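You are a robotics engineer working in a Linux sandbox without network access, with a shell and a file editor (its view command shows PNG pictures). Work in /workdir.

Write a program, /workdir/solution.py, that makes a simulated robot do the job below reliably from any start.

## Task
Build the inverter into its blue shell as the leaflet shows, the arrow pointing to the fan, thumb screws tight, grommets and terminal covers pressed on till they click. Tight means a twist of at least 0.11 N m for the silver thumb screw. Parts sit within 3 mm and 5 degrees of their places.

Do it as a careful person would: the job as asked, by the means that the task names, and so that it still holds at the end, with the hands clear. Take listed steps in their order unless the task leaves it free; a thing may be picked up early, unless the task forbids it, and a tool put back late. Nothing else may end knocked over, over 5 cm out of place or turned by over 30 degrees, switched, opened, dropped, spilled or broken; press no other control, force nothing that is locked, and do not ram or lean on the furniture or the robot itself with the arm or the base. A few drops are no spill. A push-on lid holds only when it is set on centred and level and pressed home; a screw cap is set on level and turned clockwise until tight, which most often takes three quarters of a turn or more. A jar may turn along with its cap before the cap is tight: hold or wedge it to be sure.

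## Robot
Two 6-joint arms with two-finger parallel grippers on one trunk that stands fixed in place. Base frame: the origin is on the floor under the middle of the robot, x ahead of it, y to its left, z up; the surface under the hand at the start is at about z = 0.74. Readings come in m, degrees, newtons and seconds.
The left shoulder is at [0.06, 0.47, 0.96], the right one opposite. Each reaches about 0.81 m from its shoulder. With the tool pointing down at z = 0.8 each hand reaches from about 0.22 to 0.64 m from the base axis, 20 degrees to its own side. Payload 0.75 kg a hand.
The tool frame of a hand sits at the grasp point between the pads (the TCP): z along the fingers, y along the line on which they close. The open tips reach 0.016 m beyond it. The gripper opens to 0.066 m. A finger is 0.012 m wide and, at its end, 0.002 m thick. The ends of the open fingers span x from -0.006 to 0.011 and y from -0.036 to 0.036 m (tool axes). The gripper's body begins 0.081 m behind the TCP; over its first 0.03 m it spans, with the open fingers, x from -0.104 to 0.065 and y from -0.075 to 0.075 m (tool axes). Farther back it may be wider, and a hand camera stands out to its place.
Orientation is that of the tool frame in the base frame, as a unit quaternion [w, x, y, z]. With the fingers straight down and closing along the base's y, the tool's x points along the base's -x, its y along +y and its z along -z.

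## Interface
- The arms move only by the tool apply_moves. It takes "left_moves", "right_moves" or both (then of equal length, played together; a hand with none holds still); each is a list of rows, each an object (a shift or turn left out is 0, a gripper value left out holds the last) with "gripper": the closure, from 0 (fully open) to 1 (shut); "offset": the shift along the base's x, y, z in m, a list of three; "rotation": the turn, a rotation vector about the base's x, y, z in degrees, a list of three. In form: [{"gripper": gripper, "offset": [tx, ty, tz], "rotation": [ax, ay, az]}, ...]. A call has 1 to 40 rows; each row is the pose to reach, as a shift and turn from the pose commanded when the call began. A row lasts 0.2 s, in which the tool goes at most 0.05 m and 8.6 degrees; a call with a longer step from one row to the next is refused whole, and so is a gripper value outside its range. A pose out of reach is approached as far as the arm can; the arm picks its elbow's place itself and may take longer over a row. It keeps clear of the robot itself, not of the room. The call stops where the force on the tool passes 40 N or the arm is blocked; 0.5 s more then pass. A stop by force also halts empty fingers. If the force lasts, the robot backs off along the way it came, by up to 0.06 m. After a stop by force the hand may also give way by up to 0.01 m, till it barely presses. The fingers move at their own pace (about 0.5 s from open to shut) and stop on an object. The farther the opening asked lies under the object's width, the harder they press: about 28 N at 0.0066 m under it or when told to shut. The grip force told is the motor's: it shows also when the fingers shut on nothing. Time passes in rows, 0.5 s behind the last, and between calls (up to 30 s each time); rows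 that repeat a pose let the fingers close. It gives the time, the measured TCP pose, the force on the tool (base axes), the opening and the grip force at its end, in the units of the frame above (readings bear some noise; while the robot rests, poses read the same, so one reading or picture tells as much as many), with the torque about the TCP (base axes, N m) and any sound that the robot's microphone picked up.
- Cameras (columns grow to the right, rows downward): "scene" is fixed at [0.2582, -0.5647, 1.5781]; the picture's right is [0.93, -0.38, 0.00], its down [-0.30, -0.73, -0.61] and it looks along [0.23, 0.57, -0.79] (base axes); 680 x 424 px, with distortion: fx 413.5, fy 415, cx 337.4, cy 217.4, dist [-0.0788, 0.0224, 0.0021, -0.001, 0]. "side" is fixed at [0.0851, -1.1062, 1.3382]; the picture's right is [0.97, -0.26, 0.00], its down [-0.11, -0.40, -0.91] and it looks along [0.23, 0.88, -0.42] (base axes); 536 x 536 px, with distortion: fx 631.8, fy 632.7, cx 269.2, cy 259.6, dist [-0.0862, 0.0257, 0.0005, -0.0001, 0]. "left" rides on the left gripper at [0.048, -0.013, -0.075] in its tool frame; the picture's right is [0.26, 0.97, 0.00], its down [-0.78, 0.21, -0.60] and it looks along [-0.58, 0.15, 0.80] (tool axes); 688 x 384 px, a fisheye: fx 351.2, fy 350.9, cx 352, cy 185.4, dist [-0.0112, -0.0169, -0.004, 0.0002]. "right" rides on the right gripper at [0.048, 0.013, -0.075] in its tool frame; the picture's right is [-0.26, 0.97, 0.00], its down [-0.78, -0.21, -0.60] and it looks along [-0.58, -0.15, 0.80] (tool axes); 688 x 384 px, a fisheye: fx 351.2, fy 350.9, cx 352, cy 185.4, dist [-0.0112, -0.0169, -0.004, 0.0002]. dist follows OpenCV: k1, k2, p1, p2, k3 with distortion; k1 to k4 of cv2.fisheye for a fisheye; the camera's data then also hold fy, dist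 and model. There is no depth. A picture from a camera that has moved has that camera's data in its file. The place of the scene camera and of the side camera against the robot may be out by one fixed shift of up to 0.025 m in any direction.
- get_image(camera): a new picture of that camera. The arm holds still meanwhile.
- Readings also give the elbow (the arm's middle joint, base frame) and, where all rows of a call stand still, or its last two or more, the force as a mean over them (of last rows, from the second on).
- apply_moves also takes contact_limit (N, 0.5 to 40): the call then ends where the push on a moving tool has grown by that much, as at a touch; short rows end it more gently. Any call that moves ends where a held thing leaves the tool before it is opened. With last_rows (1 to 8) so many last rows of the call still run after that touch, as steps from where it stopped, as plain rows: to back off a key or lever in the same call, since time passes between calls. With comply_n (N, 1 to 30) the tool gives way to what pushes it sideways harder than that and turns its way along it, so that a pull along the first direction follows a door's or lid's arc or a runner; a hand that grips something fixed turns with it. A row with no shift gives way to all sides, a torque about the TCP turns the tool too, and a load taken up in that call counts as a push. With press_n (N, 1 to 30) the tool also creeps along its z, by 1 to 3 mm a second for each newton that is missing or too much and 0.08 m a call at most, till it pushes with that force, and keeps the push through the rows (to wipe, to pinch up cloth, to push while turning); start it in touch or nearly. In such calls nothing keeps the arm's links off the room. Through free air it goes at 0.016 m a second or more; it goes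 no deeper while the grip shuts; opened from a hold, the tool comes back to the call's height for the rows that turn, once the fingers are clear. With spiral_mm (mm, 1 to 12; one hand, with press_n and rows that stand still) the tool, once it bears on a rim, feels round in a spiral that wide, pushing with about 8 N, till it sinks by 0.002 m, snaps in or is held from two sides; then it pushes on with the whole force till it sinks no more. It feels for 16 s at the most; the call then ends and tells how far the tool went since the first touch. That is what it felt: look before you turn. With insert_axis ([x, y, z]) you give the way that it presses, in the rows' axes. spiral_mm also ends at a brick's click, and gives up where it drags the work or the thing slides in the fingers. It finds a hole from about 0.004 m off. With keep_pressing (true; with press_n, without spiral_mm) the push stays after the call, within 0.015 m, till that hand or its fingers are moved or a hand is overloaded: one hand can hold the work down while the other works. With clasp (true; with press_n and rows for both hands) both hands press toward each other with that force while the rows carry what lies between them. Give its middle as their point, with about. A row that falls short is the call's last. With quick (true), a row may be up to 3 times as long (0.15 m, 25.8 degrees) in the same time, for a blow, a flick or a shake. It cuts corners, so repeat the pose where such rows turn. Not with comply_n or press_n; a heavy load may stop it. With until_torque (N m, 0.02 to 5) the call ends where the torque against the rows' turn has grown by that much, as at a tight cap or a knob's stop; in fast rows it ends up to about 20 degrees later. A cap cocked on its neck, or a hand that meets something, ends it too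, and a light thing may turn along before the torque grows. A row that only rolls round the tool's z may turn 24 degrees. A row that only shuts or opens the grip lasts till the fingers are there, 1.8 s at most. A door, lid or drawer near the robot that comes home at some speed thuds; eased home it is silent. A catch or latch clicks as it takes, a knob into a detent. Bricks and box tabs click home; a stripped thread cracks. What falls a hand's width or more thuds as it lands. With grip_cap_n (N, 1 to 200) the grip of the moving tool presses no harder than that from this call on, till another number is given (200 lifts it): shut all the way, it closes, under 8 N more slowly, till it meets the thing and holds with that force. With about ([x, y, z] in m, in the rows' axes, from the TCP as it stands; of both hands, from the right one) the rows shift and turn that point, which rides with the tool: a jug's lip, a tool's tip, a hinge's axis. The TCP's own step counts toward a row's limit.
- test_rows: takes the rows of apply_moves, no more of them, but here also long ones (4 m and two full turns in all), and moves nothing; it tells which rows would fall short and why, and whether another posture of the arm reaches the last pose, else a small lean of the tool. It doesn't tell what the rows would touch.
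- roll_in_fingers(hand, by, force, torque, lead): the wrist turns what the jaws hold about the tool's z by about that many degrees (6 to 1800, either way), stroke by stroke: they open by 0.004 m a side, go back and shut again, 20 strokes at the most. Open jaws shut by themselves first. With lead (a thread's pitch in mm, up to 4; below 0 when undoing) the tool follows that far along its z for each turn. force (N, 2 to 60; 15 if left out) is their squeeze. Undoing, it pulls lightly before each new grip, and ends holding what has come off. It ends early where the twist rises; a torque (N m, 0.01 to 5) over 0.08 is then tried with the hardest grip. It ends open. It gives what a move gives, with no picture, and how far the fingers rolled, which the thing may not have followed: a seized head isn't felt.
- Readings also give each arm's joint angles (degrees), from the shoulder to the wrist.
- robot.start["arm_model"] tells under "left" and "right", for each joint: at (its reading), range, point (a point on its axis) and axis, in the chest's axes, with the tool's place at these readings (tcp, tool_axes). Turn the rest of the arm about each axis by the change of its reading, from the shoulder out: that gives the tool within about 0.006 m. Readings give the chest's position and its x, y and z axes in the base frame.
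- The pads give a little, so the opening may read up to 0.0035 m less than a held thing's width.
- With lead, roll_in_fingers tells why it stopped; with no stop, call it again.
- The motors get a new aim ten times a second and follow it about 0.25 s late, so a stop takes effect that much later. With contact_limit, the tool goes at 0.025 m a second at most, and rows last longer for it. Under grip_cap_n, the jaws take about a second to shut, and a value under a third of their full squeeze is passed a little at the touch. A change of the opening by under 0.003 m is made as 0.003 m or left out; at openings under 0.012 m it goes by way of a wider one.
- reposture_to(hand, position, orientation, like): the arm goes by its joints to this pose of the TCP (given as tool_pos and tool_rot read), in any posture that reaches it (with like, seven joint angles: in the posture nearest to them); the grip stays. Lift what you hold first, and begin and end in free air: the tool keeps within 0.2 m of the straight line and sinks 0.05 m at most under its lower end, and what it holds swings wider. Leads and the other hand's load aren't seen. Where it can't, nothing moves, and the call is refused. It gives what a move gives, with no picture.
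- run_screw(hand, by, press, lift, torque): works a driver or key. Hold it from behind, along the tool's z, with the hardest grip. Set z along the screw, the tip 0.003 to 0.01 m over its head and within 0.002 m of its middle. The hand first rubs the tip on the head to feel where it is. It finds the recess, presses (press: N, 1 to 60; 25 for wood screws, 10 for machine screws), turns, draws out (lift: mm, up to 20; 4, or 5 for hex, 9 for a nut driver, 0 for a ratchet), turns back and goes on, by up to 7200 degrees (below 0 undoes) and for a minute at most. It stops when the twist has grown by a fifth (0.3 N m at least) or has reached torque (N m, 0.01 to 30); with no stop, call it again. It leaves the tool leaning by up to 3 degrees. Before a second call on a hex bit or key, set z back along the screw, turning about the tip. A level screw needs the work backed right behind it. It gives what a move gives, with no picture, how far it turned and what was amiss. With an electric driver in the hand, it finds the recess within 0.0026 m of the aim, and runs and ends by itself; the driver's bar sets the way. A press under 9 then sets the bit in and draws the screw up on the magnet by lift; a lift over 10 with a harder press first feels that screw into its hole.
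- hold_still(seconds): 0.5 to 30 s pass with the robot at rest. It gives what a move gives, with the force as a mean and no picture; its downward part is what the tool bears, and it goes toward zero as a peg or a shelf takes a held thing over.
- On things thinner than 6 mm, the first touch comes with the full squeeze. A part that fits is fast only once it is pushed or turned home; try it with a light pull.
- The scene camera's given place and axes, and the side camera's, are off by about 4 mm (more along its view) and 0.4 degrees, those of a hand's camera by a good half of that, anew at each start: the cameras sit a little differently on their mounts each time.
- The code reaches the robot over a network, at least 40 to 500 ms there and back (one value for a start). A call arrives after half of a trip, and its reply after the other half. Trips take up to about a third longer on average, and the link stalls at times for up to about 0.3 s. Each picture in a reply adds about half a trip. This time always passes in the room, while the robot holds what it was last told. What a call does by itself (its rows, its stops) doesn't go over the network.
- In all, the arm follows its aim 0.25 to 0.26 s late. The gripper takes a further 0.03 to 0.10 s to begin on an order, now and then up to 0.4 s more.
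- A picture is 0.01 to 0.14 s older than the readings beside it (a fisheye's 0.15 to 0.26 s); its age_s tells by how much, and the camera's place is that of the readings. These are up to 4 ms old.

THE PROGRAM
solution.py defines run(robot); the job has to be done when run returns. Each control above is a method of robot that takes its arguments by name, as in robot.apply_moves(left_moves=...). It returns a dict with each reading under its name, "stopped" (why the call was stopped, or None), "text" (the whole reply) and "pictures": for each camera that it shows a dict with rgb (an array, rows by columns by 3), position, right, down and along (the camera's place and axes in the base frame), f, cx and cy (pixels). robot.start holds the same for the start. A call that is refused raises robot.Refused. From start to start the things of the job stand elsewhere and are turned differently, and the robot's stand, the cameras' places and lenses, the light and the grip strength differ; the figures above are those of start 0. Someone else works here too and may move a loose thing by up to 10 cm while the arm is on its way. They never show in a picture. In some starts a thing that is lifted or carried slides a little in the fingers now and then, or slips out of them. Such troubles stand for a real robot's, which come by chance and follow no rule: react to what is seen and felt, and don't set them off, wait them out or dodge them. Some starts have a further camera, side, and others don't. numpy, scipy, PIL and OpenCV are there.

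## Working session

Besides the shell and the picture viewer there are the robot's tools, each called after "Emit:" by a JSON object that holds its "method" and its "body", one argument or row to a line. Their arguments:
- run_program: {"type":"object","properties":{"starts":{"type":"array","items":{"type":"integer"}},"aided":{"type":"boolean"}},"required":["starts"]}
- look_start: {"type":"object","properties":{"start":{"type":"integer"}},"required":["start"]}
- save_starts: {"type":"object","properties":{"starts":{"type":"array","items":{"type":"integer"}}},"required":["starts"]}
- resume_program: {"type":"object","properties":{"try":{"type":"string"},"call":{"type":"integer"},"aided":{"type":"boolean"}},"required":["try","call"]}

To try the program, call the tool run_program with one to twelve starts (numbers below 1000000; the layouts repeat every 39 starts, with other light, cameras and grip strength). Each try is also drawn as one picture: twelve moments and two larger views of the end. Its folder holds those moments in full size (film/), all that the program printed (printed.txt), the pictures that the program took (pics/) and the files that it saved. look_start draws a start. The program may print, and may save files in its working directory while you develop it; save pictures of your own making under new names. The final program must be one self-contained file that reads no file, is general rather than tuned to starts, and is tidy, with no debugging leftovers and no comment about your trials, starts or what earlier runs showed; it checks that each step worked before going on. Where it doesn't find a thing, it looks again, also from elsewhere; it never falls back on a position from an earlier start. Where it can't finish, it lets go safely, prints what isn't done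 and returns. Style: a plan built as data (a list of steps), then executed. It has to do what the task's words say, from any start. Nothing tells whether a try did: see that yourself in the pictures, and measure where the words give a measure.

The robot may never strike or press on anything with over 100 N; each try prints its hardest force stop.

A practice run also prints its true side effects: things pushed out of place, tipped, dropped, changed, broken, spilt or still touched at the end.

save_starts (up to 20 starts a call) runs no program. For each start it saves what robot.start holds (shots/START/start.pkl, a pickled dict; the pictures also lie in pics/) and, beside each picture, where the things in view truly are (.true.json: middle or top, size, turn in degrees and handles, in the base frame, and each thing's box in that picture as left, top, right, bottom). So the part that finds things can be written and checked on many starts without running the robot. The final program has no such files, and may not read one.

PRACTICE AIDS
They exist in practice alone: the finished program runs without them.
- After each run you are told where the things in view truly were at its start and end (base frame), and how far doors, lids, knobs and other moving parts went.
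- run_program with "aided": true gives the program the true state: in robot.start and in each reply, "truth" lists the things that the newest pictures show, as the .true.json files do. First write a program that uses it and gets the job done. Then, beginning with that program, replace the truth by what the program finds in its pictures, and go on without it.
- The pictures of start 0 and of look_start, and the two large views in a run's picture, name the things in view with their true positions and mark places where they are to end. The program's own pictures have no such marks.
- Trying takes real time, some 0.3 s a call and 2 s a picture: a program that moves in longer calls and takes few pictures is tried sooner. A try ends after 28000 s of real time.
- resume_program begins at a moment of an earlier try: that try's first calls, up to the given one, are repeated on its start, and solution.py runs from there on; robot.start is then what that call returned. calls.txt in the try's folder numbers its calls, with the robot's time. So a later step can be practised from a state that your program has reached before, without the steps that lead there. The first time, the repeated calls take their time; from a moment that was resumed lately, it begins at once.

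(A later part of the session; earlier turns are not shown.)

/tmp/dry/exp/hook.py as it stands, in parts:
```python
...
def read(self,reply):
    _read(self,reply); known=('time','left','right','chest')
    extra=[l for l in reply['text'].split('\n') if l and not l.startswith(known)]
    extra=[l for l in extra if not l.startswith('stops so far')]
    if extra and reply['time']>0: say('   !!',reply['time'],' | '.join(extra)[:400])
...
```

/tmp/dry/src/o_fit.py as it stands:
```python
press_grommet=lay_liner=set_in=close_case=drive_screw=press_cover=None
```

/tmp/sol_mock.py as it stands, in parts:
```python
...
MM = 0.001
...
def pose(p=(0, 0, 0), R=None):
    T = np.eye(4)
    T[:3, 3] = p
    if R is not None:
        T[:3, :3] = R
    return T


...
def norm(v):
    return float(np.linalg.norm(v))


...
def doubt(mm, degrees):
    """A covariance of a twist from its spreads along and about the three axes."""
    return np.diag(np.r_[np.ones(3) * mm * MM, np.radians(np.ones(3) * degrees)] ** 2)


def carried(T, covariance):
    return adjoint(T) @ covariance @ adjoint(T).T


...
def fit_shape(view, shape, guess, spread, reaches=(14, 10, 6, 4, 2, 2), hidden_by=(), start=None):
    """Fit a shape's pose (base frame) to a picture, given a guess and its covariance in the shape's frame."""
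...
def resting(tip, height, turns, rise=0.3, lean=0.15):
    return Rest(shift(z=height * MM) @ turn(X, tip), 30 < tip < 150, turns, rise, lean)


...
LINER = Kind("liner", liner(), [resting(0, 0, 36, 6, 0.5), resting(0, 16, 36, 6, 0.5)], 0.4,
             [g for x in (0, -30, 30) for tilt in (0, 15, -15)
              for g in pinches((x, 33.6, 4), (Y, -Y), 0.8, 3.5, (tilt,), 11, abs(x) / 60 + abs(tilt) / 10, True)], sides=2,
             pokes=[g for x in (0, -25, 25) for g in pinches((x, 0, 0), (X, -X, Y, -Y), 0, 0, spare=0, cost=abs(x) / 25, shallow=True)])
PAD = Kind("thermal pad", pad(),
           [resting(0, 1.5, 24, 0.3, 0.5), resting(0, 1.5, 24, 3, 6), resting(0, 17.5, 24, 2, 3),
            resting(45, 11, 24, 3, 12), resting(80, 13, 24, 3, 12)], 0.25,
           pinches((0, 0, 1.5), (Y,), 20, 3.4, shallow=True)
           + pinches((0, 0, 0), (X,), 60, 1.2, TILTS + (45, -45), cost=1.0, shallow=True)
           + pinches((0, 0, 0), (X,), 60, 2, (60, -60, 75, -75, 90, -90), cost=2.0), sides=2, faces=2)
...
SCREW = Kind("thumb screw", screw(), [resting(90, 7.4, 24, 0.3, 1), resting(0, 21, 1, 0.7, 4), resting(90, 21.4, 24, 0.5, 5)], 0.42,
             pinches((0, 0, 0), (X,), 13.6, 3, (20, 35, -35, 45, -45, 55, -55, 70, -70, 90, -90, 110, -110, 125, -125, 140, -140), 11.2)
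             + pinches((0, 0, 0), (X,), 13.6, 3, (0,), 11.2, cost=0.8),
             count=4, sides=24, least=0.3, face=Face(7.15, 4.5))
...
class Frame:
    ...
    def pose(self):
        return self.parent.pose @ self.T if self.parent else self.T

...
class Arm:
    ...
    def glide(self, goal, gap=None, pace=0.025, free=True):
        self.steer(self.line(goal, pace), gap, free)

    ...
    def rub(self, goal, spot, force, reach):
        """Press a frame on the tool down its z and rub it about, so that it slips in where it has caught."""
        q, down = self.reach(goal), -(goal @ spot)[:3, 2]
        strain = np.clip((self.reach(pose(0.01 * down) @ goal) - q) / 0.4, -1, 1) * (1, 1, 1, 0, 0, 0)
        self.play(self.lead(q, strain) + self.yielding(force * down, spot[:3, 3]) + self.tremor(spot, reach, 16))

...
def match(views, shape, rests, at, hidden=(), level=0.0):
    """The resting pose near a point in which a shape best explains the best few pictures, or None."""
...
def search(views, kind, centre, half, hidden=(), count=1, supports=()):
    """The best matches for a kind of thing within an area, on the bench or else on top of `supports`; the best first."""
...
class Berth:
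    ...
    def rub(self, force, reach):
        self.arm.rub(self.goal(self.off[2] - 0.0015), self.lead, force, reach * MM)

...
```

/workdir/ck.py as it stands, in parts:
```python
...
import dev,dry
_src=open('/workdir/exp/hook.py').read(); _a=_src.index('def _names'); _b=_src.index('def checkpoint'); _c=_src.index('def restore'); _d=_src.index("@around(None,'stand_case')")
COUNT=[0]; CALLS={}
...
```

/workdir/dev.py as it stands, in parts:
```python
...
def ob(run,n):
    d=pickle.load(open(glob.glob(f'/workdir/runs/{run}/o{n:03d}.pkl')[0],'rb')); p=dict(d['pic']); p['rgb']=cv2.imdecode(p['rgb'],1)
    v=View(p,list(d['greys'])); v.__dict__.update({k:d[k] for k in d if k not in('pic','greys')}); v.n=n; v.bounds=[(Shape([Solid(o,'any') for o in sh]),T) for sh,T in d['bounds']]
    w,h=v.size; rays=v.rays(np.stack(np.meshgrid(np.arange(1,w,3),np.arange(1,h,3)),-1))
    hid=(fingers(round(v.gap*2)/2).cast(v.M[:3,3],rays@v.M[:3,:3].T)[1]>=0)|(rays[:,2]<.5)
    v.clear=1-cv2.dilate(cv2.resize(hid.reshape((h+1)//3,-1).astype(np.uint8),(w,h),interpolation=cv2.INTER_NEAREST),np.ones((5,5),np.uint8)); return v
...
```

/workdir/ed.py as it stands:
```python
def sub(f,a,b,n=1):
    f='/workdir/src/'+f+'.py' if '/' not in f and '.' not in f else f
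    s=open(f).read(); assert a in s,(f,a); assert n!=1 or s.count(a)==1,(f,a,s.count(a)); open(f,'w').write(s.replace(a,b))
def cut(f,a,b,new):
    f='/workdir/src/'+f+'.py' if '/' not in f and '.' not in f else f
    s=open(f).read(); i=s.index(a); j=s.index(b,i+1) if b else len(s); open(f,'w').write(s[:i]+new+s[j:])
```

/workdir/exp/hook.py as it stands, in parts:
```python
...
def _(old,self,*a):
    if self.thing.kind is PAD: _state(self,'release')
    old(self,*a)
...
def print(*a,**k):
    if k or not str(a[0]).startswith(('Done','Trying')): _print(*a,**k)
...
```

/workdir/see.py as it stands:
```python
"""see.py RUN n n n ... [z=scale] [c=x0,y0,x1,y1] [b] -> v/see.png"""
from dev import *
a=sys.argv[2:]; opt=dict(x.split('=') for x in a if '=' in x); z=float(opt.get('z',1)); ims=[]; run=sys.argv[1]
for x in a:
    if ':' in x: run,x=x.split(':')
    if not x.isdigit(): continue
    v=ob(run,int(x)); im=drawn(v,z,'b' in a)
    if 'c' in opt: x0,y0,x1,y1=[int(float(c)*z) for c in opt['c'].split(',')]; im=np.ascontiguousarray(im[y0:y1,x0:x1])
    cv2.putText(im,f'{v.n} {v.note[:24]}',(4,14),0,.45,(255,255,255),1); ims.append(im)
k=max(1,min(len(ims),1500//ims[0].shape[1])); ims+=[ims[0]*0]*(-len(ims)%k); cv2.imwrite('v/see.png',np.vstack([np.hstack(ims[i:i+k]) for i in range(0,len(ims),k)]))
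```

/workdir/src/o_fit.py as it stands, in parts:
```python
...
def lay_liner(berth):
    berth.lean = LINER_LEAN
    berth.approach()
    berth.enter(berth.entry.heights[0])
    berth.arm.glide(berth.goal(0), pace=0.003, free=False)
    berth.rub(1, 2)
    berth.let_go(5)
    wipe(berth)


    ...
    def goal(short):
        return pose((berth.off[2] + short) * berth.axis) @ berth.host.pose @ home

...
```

```bash
cd /workdir && for d in runs/059_* runs/058_* runs/057_*; do awk -v d=$(basename $d) '/take liner/{tk=$0; sub(/.*take liner/,"",tk); sub(/ q .*/,"",tk)} /inhand/{ih=$0} /bring liner to seat/{on=1; h=ih} on&&/rub 1/{r=$0} on&&/result liner/{sub(/.*rub 1 /,"",r); sub(/ gap.*/,"",r); x=$0; sub(/.*TRUEOFF/,"",x); sub(/.*inhand [0-9.]+/,"",h); sub(/.*\] y[-0-9]* t[0-9]* /,"",tk); print substr(d,1,3) substr(d,10), tk, h, "|", r, "|", $3, x; on=0}' $d/log.txt; done | tr -s ' ' | cut -c1-190
```

```text
059273 left tilt 0 w 0.8 [ 0.3 0.1 -1. 0.1 -0.1 0.1] | from -1.4 [ 2. 0.5 -7.6 -0. -0.4 -0.3] F [ 7.1 -6. 2.1] | True [ 0. -1. 0.5] y0 t0
059275 left tilt 0 w 0.8 [ 0.1 0.3 -1. 0.1 -0. 0.2] | from 0.8 [ 2.2 0.9 -4. 0.2 -0.7 -0.2] F [-7.1 10.3 1.6] | True [-1. -0. 0.5] y0 t0
059276 left tilt 0 w 0.8 [ 0.5 0.4 -2.1 1.5 -0.2 0.4] | from -1.0 [ 1.5 1.1 -7.2 0.2 -0.5 -0.4] F [ 0.6 -0.9 3.9] | False [-38.5 -9. 27.6] y-5 t0
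059276 left tilt 0 w 0.8 [-0.4 0.1 -1.5 0.6 0.8 0. ] | from 0.0 [-0.5 -0.2 -4.5 0. 0.2 -0.2] F [-3.1 3.8 2.6] | True [0. 0. 0.5] y0 t0
059279 left tilt 0 w 0.8 [-0.2 0.3 -3.3 2.2 0.2 0. ] | from -0.4 [ 0.7 -0.3 -5.3 -0.2 -0.1 -0.2] F [-3.5 2.6 1.3] | True [-0.3 1. 0.5] y0 t0
059281 left tilt 0 w 0.8 [-0.3 0.2 -1. 0.3 -0. 0. ] | from 0.8 [-2.8 2.5 -6.1 0.4 0.5 -0. ] F [ 3. -3.2 2.1] | True [0. 0. 0.5] y0 t0
059282 left tilt 0 w 0.8 [-0.1 0.1 -0.9 0.8 0. 0. ] | from -0.5 [ 0.7 -0.2 -7.2 -0. -0.3 -0.3] F [ 3.5 -4.8 4.3] | False [ 5.7 -5.7 6.5] y-1 t2
059282 right tilt 0 w 0.8 [ 0.2 0.3 -1.5 0.3 -0.5 -0.2] | from 1.7 [-2.4 1.6 -4.7 -0.1 0.7 0.2] F [ 0.6 -0.4 0.5] | True [ 0.3 -1. 0.5] y0 t0
059284 left tilt 0 w 0.8 [ 0.3 0.2 -1.3 0.1 -0.3 0.1] | from 3.8 [ 0.9 1.2 -3. 0.3 -0.3 -0.4] F [ 0.5 -0.3 1.8] | True [0. 0. 0.5] y0 t0
059285 left tilt 0 w 0.8 [ 0. 0.1 -0.9 0.6 0. 0.1] | from -0.7 [ 1.8 1.1 -7.9 0.4 -0.5 -0.2] F [0.8 0. 3.8] | True [ 0.2 -1. 0.5] y0 t0
059286 left tilt 0 w 0.8 [ 0.4 0.2 -1.2 0.1 -0.1 0.1] | from -0.4 [ 0.9 -1.1 -6.2 -0.2 -0.3 -0.6] F [ 3.5 -2.2 2. ] | False [ -6.7 -19.1 17.5] y8 t22
059286 left tilt 0 w 0.8 [-0.5 0. 0.2 0. 0.1 0. ] | from 15.6 [ 4.1 2.2 15.4 0.4 -0.2 -1. ] F [-11.1 8. 17.2] | False [-11.5 -15.4 17.5] y9 t21
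059286 left tilt 0 w 0.8 [ 0.7 0.5 -4. 2.9 -0.9 -0.3] | from -2.5 [ 1.9 0.5 -9.7 0.3 -0.4 -0.2] F [0.2 0.8 1.8] | False [-13.6 -25.2 19.5] y7 t25
059286 left tilt 0 w 0.8 [-1.1 0.3 -3.7 2.7 1. -0.4] | from 1.0 [ 0.3 1.4 -2.1 0.4 -0. -0.1] F [-8.1 6.9 1.3] | True [-1. -0. 0.5] y-1 t0
059288 left tilt 0 w 0.8 [-1.1 0.1 -1.2 0.9 0. 0.1] | from -2.5 [-0.9 3.3 -7.8 0.8 0.1 -0.1] F [ 0.3 -0.3 7.7] | False [-4.4 24.9 19.5] y-7 t25
059288 left tilt 0 w 0.8 [ 0.2 0.2 -1.6 0.8 -0.9 0.1] | from 2.0 [-1.4 0.6 -2.7 0.1 0.1 -0. ] F [-7.6 10.3 1.2] | True [-0. 1. 0.5] y0 t0
059290 left tilt 0 w 0.8 [ 0.3 0.2 -1.1 -0. -0.1 0. ] | from 1.1 [ 1.9 1. -4.7 0.2 -0.5 -0.3] F [-9.6 9.6 1.5] | True [-0.1 -1. 0.5] y0 t0
059294 left tilt 0 w 0.8 [-0.1 0.2 -1.1 0.1 0.7 0.1] | from 1.6 [-0.6 1.5 -1.4 0.3 0.2 -0.5] F [-2.2 3.1 3. ] | True [0. 0. 0.5] y0 t0
058235 left tilt 0 w 0.8 [ 0.1 0.4 -1.1 0.2 0.5 0.1] | from -0.2 [ 1.2 0.2 -5.3 0.1 -0.4 -0.1] F [ 1.6 -2. 1.1] | True [-0.3 -1. 0.5] y0 t0
058238 left tilt 0 w 0.8 [ 0.1 0.2 -2. 0.9 0.8 0.3] | from 0.7 [-0.4 0.4 -1.9 -0. 0.1 -0. ] F [-7.4 4.1 1.8] | True [-2. 1. 0.5] y0 t0
058239 left tilt 0 w 0.8 [ 0.2 0.1 -0.8 0.4 -0.1 0.1] | from -0.2 [ 2.7 3.5 -8.5 0.8 -0.3 0. ] F [-5.1 8. 1.2] | True [-0.7 2.1 0.5] y0 t0
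058241 left tilt 0 w 0.8 [ 0.4 0.2 -1. -0. 0.3 0.1] | from -1.2 [-0.3 2.1 -8.3 0.6 -0.2 -0.1] F [-7.2 9.8 5.5] | True [-1. 0.2 0.5] y0 t0
058244 left tilt 0 w 0.8 [-0.1 0.2 -0.8 0.5 -0.2 -0. ] | from 1.0 [ 0.8 -0.7 -6.3 -0.2 -0.2 -0.3] F [ 8. -5.8 0.7] | True [ 1. -0. 0.5] y0 t0
058248 left tilt 0 w 0.8 [ 0.7 0.2 -1.9 0.6 0.2 0.3] | from 2.8 [-0. 0.2 -0.8 0.1 -0.1 -0. ] F [ 3.2 -2.6 1.5] | True [0. 0. 0.5] y0 t0
058251 left tilt 0 w 0.8 [-0.3 0.2 -1.1 0. -0. 0. ] | from 0.9 [-2.8 1.3 -5.9 0.7 0.3 -0.3] F [ 5.6 -4.8 5.9] | True [1. 0. 0.5] y0 t0
058254 left tilt 0 w 0.8 [-0.5 0.2 -0.9 0.2 0.4 -0.1] | from 0.2 [-1.4 1.1 -7.5 0.2 0.2 -0.5] F [ 0. -0.4 0.9] | True [-1. -1. 0.5] y0 t0
058257 left tilt 0 w 0.8 [ 0. 0.1 -1. 0.4 -0. 0.1] | from 1.4 [ 0.9 -0.9 -3.9 -0.4 0.2 -0.4] F [-4.2 3.9 1.6] | True [ 0.9 -1.1 0.5] y0 t0
058259 left tilt 0 w 0.8 [ 0.5 0.1 -1.5 0.4 -0.2 -0.5] | from -2.0 [ 1.1 0.9 -7.1 -0.1 -0.4 -0.2] F [-6. 5.8 1.5] | False [27.8 10.1 27.6] y4 t0
058259 left tilt 0 w 0.8 [-0.5 0.1 -0.9 0.4 0.2 -0.1] | from -3.0 [-0.2 -0.2 -7.9 0.1 0. -0.2] F [-2.6 0.8 5.2] | True [-1. 0.1 0.5] y0 t0
058263 left tilt 0 w 0.8 [ 0.2 0.1 -0.6 0.7 -0.4 -0.1] | from 0.1 [-1. 2.9 -7.5 0.8 0.3 -0.2] F [-8. 5.9 1.8] | True [-0.7 1.2 0.5] y0 t0
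058271 left tilt 0 w 0.8 [-0.1 0.2 -2.6 1.5 -0. -0. ] | from -0.9 [-1.6 0.9 -7.8 0.4 0.2 -0.1] F [-0.9 1.2 1.5] | True [0. 0. 0.5] y0 t0
057206 left tilt 0 w 0.8 [-0.6 0.2 -0.7 0.6 0.5 0. ] | from 7.3 [ 2.9 -0. -2.3 0.2 -0.8 0.2] F [ 0.6 -0.4 1.7] | True [-1. 0.3 0.5] y-1 t0
```

```bash
cd /workdir && python see.py 059_start276 132 133 059_start288:88 89 059_start286:150 151 z=0.9
```

```text
(no output)
```

View /workdir/v/see.png

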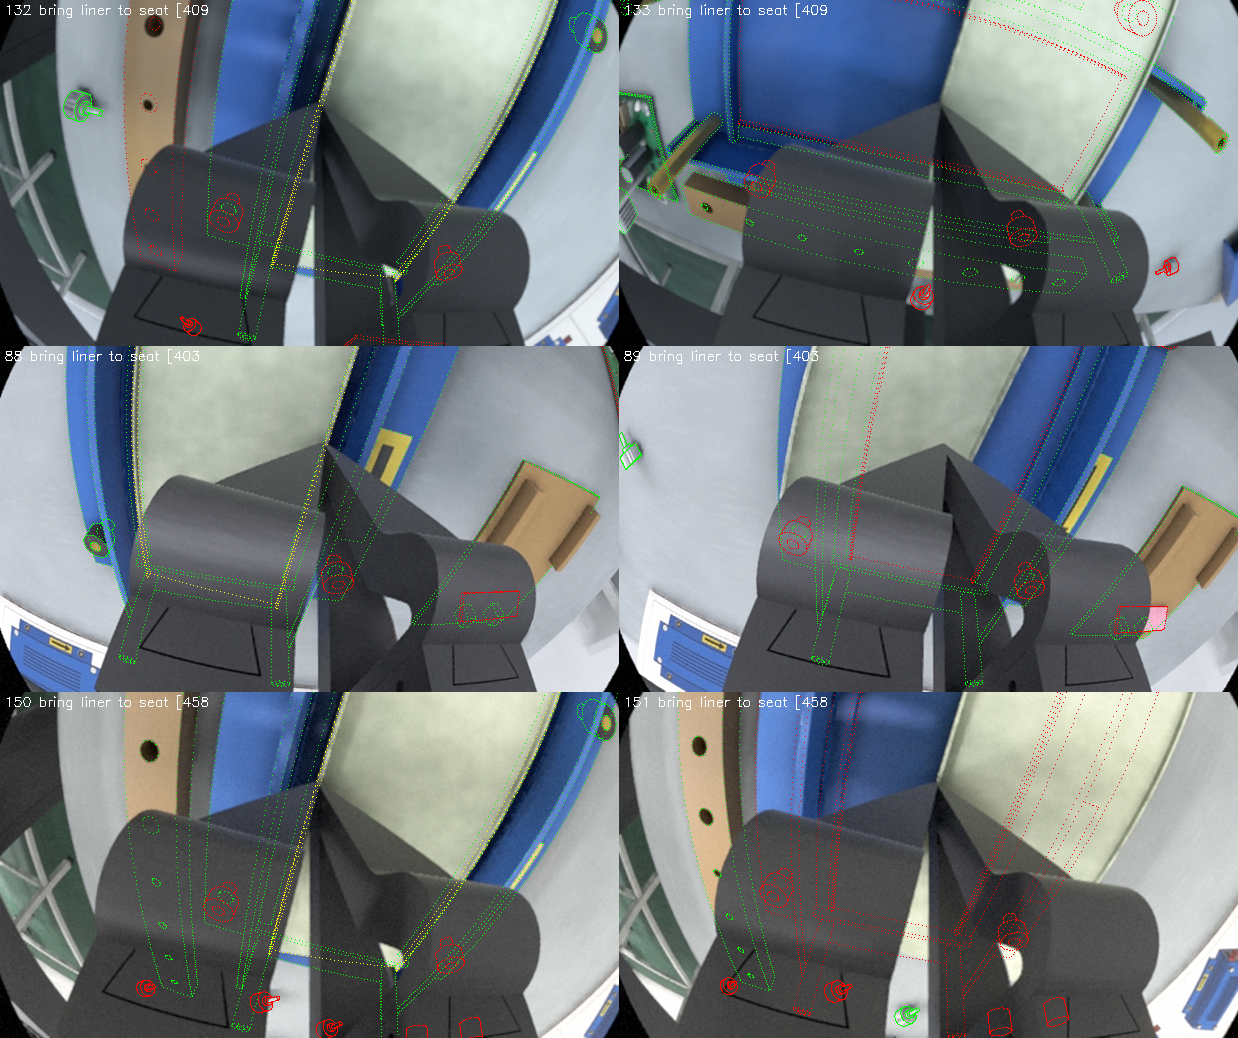

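```bash
cd /workdir && python - <<'E'
from ed import *
sub('src/o_fit.py','''    berth.arm.glide(berth.goal(0), pace=0.003, free=False)
    berth.rub(1, 2)
''','''    berth.arm.glide(berth.goal(-0.001), pace=0.003, free=False)
''')
sub('exp/hook.py',"if self.thing.kind is PAD: _state","if self.thing.kind in(PAD,LINER): _state")
E
cat > t13.py <<'E'
from dev import *
import re
up=resting(180,4.5,1); lying=SCREW.rests[0]
runs=sorted(os.path.basename(p) for p in glob.glob('runs/05[89]_*'))[int(sys.argv[1])::2]
for run in runs:
    L=open(f'runs/{run}/log.txt').read().split('\n')
    for i,l in enumerate(L):
        m=re.search(r'inspect thumb screw \[(.*)\] ([-\d.]+)',l)
        if not m: continue
        j=next((k for k in range(i+1,min(i+10,len(L))) if L[k].startswith('  ->')),None)
        if j is None: continue
        o=[x[1] for x in (re.match(r' o(\d+)',x) for x in L[i+1:j]) if x]
        t=re.search(r'true\[(.*)\] y(\S+) t(\d+)',L[j])
        if not o or not t: continue
        spot=np.array(m[1].split(),float)*MM; tp=np.array(t[1].split(),float)*MM
        if norm((spot-tp)[:2])>.016 or tp[2]>.753: continue
        v=ob(run,int(o[0])); out=[]
        for r in (lying,up):
            f=match([v],SCREW.shape,[r],spot,[],0)
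            c=fit_shape(v,SCREW.shape,f.T,carried(pose(R=f.T[:3,:3].T),doubt([2.5,2.5,r.rise],[r.lean,r.lean,6])),(20,14,10,6,4,2,2)).cover
            out+=[f.score,f.gain*1e6,c]
        print(run,o[0],t[3],*np.round(out,2),flush=True)
E
(timeout 500 python t13.py 0 > /tmp/a0.txt & timeout 500 python t13.py 1 > /tmp/a1.txt; wait); cat /tmp/a0.txt /tmp/a1.txt | wc -l; cat /tmp/a0.txt /tmp/a1.txt | awk '$3!=90'; cat /tmp/a0.txt /tmp/a1.txt | awk '$3==90{print $9-$6, $0}' | sort -gr | head -14
```

```text
239
059_start285 42 180 0.75 160.63 0.36 0.95 175.47 0.51
059_start285 271 180 0.5 104.49 0.47 0.72 128.98 0.69
059_start285 280 180 0.76 155.85 0.39 0.95 171.1 0.48
059_start285 290 180 0.77 162.68 0.36 0.95 174.46 0.5
059_start285 300 180 0.82 174.08 0.27 0.95 173.83 0.68
059_start285 310 180 0.78 163.45 0.37 0.95 173.94 0.52
059_start285 320 180 0.88 182.77 0.34 0.95 171.6 0.55
059_start285 329 180 0.76 161.4 0.44 0.95 172.97 0.59
059_start285 337 180 0.8 170.85 0.27 0.95 174.95 0.45
059_start285 345 180 0.87 178.73 0.37 0.95 169.59 0.49
059_start285 355 180 0.78 162.53 0.3 0.95 174.69 0.56
059_start285 365 180 0.83 177.62 0.37 0.95 175.58 0.67
059_start285 371 180 0.82 172.95 0.42 0.95 172.14 0.55
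059_start285 380 180 0.78 165.42 0.42 0.94 170.42 0.51
059_start285 386 180 0.79 163.96 0.61 0.95 171.9 0.77
059_start285 391 180 0.77 162.36 0.37 0.95 172.77 0.43
059_start285 400 180 0.82 172.68 0.37 0.95 172.46 0.49
059_start285 410 180 0.78 163.99 0.39 0.95 172.5 0.63
059_start285 423 180 0.87 188.65 0.39 0.95 176.75 0.48
059_start285 433 180 0.76 159.12 0.47 0.95 173.87 0.5
059_start285 443 180 0.85 174.39 0.38 0.95 171.69 0.57
059_start285 454 180 0.81 171.76 0.38 0.95 174.93 0.54
059_start285 463 180 0.87 184.71 0.39 0.95 173.36 0.58
059_start285 472 180 0.86 179.6 0.44 0.95 171.74 0.57
059_start285 481 180 0.77 161.45 0.41 0.95 172.24 0.6
059_start285 491 180 0.87 182.74 0.38 0.95 171.4 0.56
059_start285 500 180 0.84 177.55 0.42 0.95 174.61 0.64
059_start285 509 180 0.77 160.03 0.33 0.95 174.09 0.55
059_start285 519 180 0.84 170.57 0.45 0.95 172.22 0.55
059_start285 529 180 0.77 163.33 0.31 0.95 173.89 0.51
059_start285 541 180 0.9 195.88 0.42 0.95 176.21 0.51
059_start285 552 180 0.78 155.37 0.45 0.93 171.62 0.52
059_start285 561 180 0.87 171.32 0.37 0.94 171.0 0.53
059_start285 567 180 0.77 163.57 0.41 0.95 173.7 0.55
059_start285 576 180 0.89 175.98 0.4 0.95 174.4 0.66
059_start285 585 180 0.77 162.05 0.38 0.94 171.41 0.54
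059_start288 131 66 0.85 181.12 0.55 0.94 172.28 0.52
0.31 059_start275 38 90 0.81 155.72 0.41 0.83 152.99 0.72
0.24 058_start271 30 90 -0.24 -42.47 0.0 -0.24 -41.79 0.24
0.2 058_start271 29 90 0.95 195.08 0.52 0.95 177.86 0.72
0.19 059_start273 29 90 0.95 189.21 0.56 0.95 173.59 0.75
0.19 058_start259 30 90 0.94 189.3 0.47 0.94 175.85 0.66
0.18 058_start254 267 90 0.93 183.1 0.45 0.95 173.48 0.63
0.16 059_start285 244 90 0.94 180.55 0.61 0.95 177.57 0.77
0.16 058_start257 72 90 0.94 194.35 0.46 0.95 170.71 0.62
0.16 058_start254 295 90 0.94 185.12 0.43 0.95 172.7 0.59
0.15 058_start248 27 90 0.91 187.39 0.53 0.93 167.21 0.68
0.13 059_start276 262 90 0.95 198.88 0.5 0.95 171.63 0.63
0.13 058_start254 303 90 0.95 197.56 0.39 0.95 170.42 0.52
0.13 058_start241 28 90 0.92 177.16 0.49 0.93 170.9 0.62
0.12 059_start276 69 90 0.48 96.2 0.56 0.46 82.92 0.68
```

```bash
cd /workdir && F='s/ (gro|strip|rack|stand|fan|out|up|red|blk|liner|board|pad)[0-9]?:[0-9.]+(\/[0-9.]+|\([0-9]+\))//g'; sed -n '775,797p' runs/059_start285/log.txt | sed -E "$F" | cut -c1-150; python see.py 059_start285 275 276 278 280 281 282 284 290 z=1 c=170,0,530,260
```

```text
== t=2044 c=1111 cpu=222 inspect thumb screw [337.9 128.  747.4] -0.0
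 o271 l low:0.96/0.3 scr0:0.92/0.4 | 
  match thumb screw 0.49
  fit [0.43] []
 o272 l low:0.58/1.2 | scr0:0.30(88) scr2:0.36(86)
  match thumb screw 0.6
  fit [0.47] []
  -> scr1[338. 126. 747.] y-110 t90 true[332. 127. 751.] y-20.0 t180
  sought scr1[338. 126. 747.] y-110 t90 true[332. 127. 751.] y-20.0 t180
== t=2053 c=1115 cpu=224 take scr1[338. 126. 747.] y-110 t90 left tilt 90 w 13.6 q [51.5 35.8 98.  -0.6 46.4 31.1]
 o273 l scr1:0.43/1.2 low:0.72/1.6 | 
 o274 l scr1:0.40/1.3 low:0.80/0.4 | 
 s n=0 left=0.96 [ 0.9 -0.  -0.8 -0.2 -0.1 -0.1]
  shut 13.3 [ 0.7  0.1 -0.6 -0.1 -0.1 -0.1] scr1[338. 126. 747.] y77 t90 true[332. 127. 751.] y-20.0 t180
 o275 l scr1:0.37/3.0 low:0.76/0.3 | 
  inhand 13.3 [  0.3  -2.3  -1.7 -10.   -0.2   0.2]
== t=2070 c=1124 cpu=227 bring scr1 to bench [330.  125.  747.4] q [47.5 37.2 96.6 12.  49.6 68. ]
 o276 l scr1:0.32/0.2 low:0.50/0.3 | scr2:0.09(55)
 o277 l scr1:0.41/2.3 low:0.65/0.5 | 
 s n=2 left=1.14 [ 1.6 -0.4  3.5 -1.4  1.4 -4.6]
  entered 0.0 [ 0.6  1.   1.4 -1.   1.6 -4.7] F [-1.1  1.1  0.3] gap 13.3
 o278 l scr1:0.34/2.1 low:0.78/2.1 |
  sunk True [ 1.   0.  -0.6 -2.6  4.2 -0.1] F [ 2.  -2.1 -0.2] gap 13.1
```

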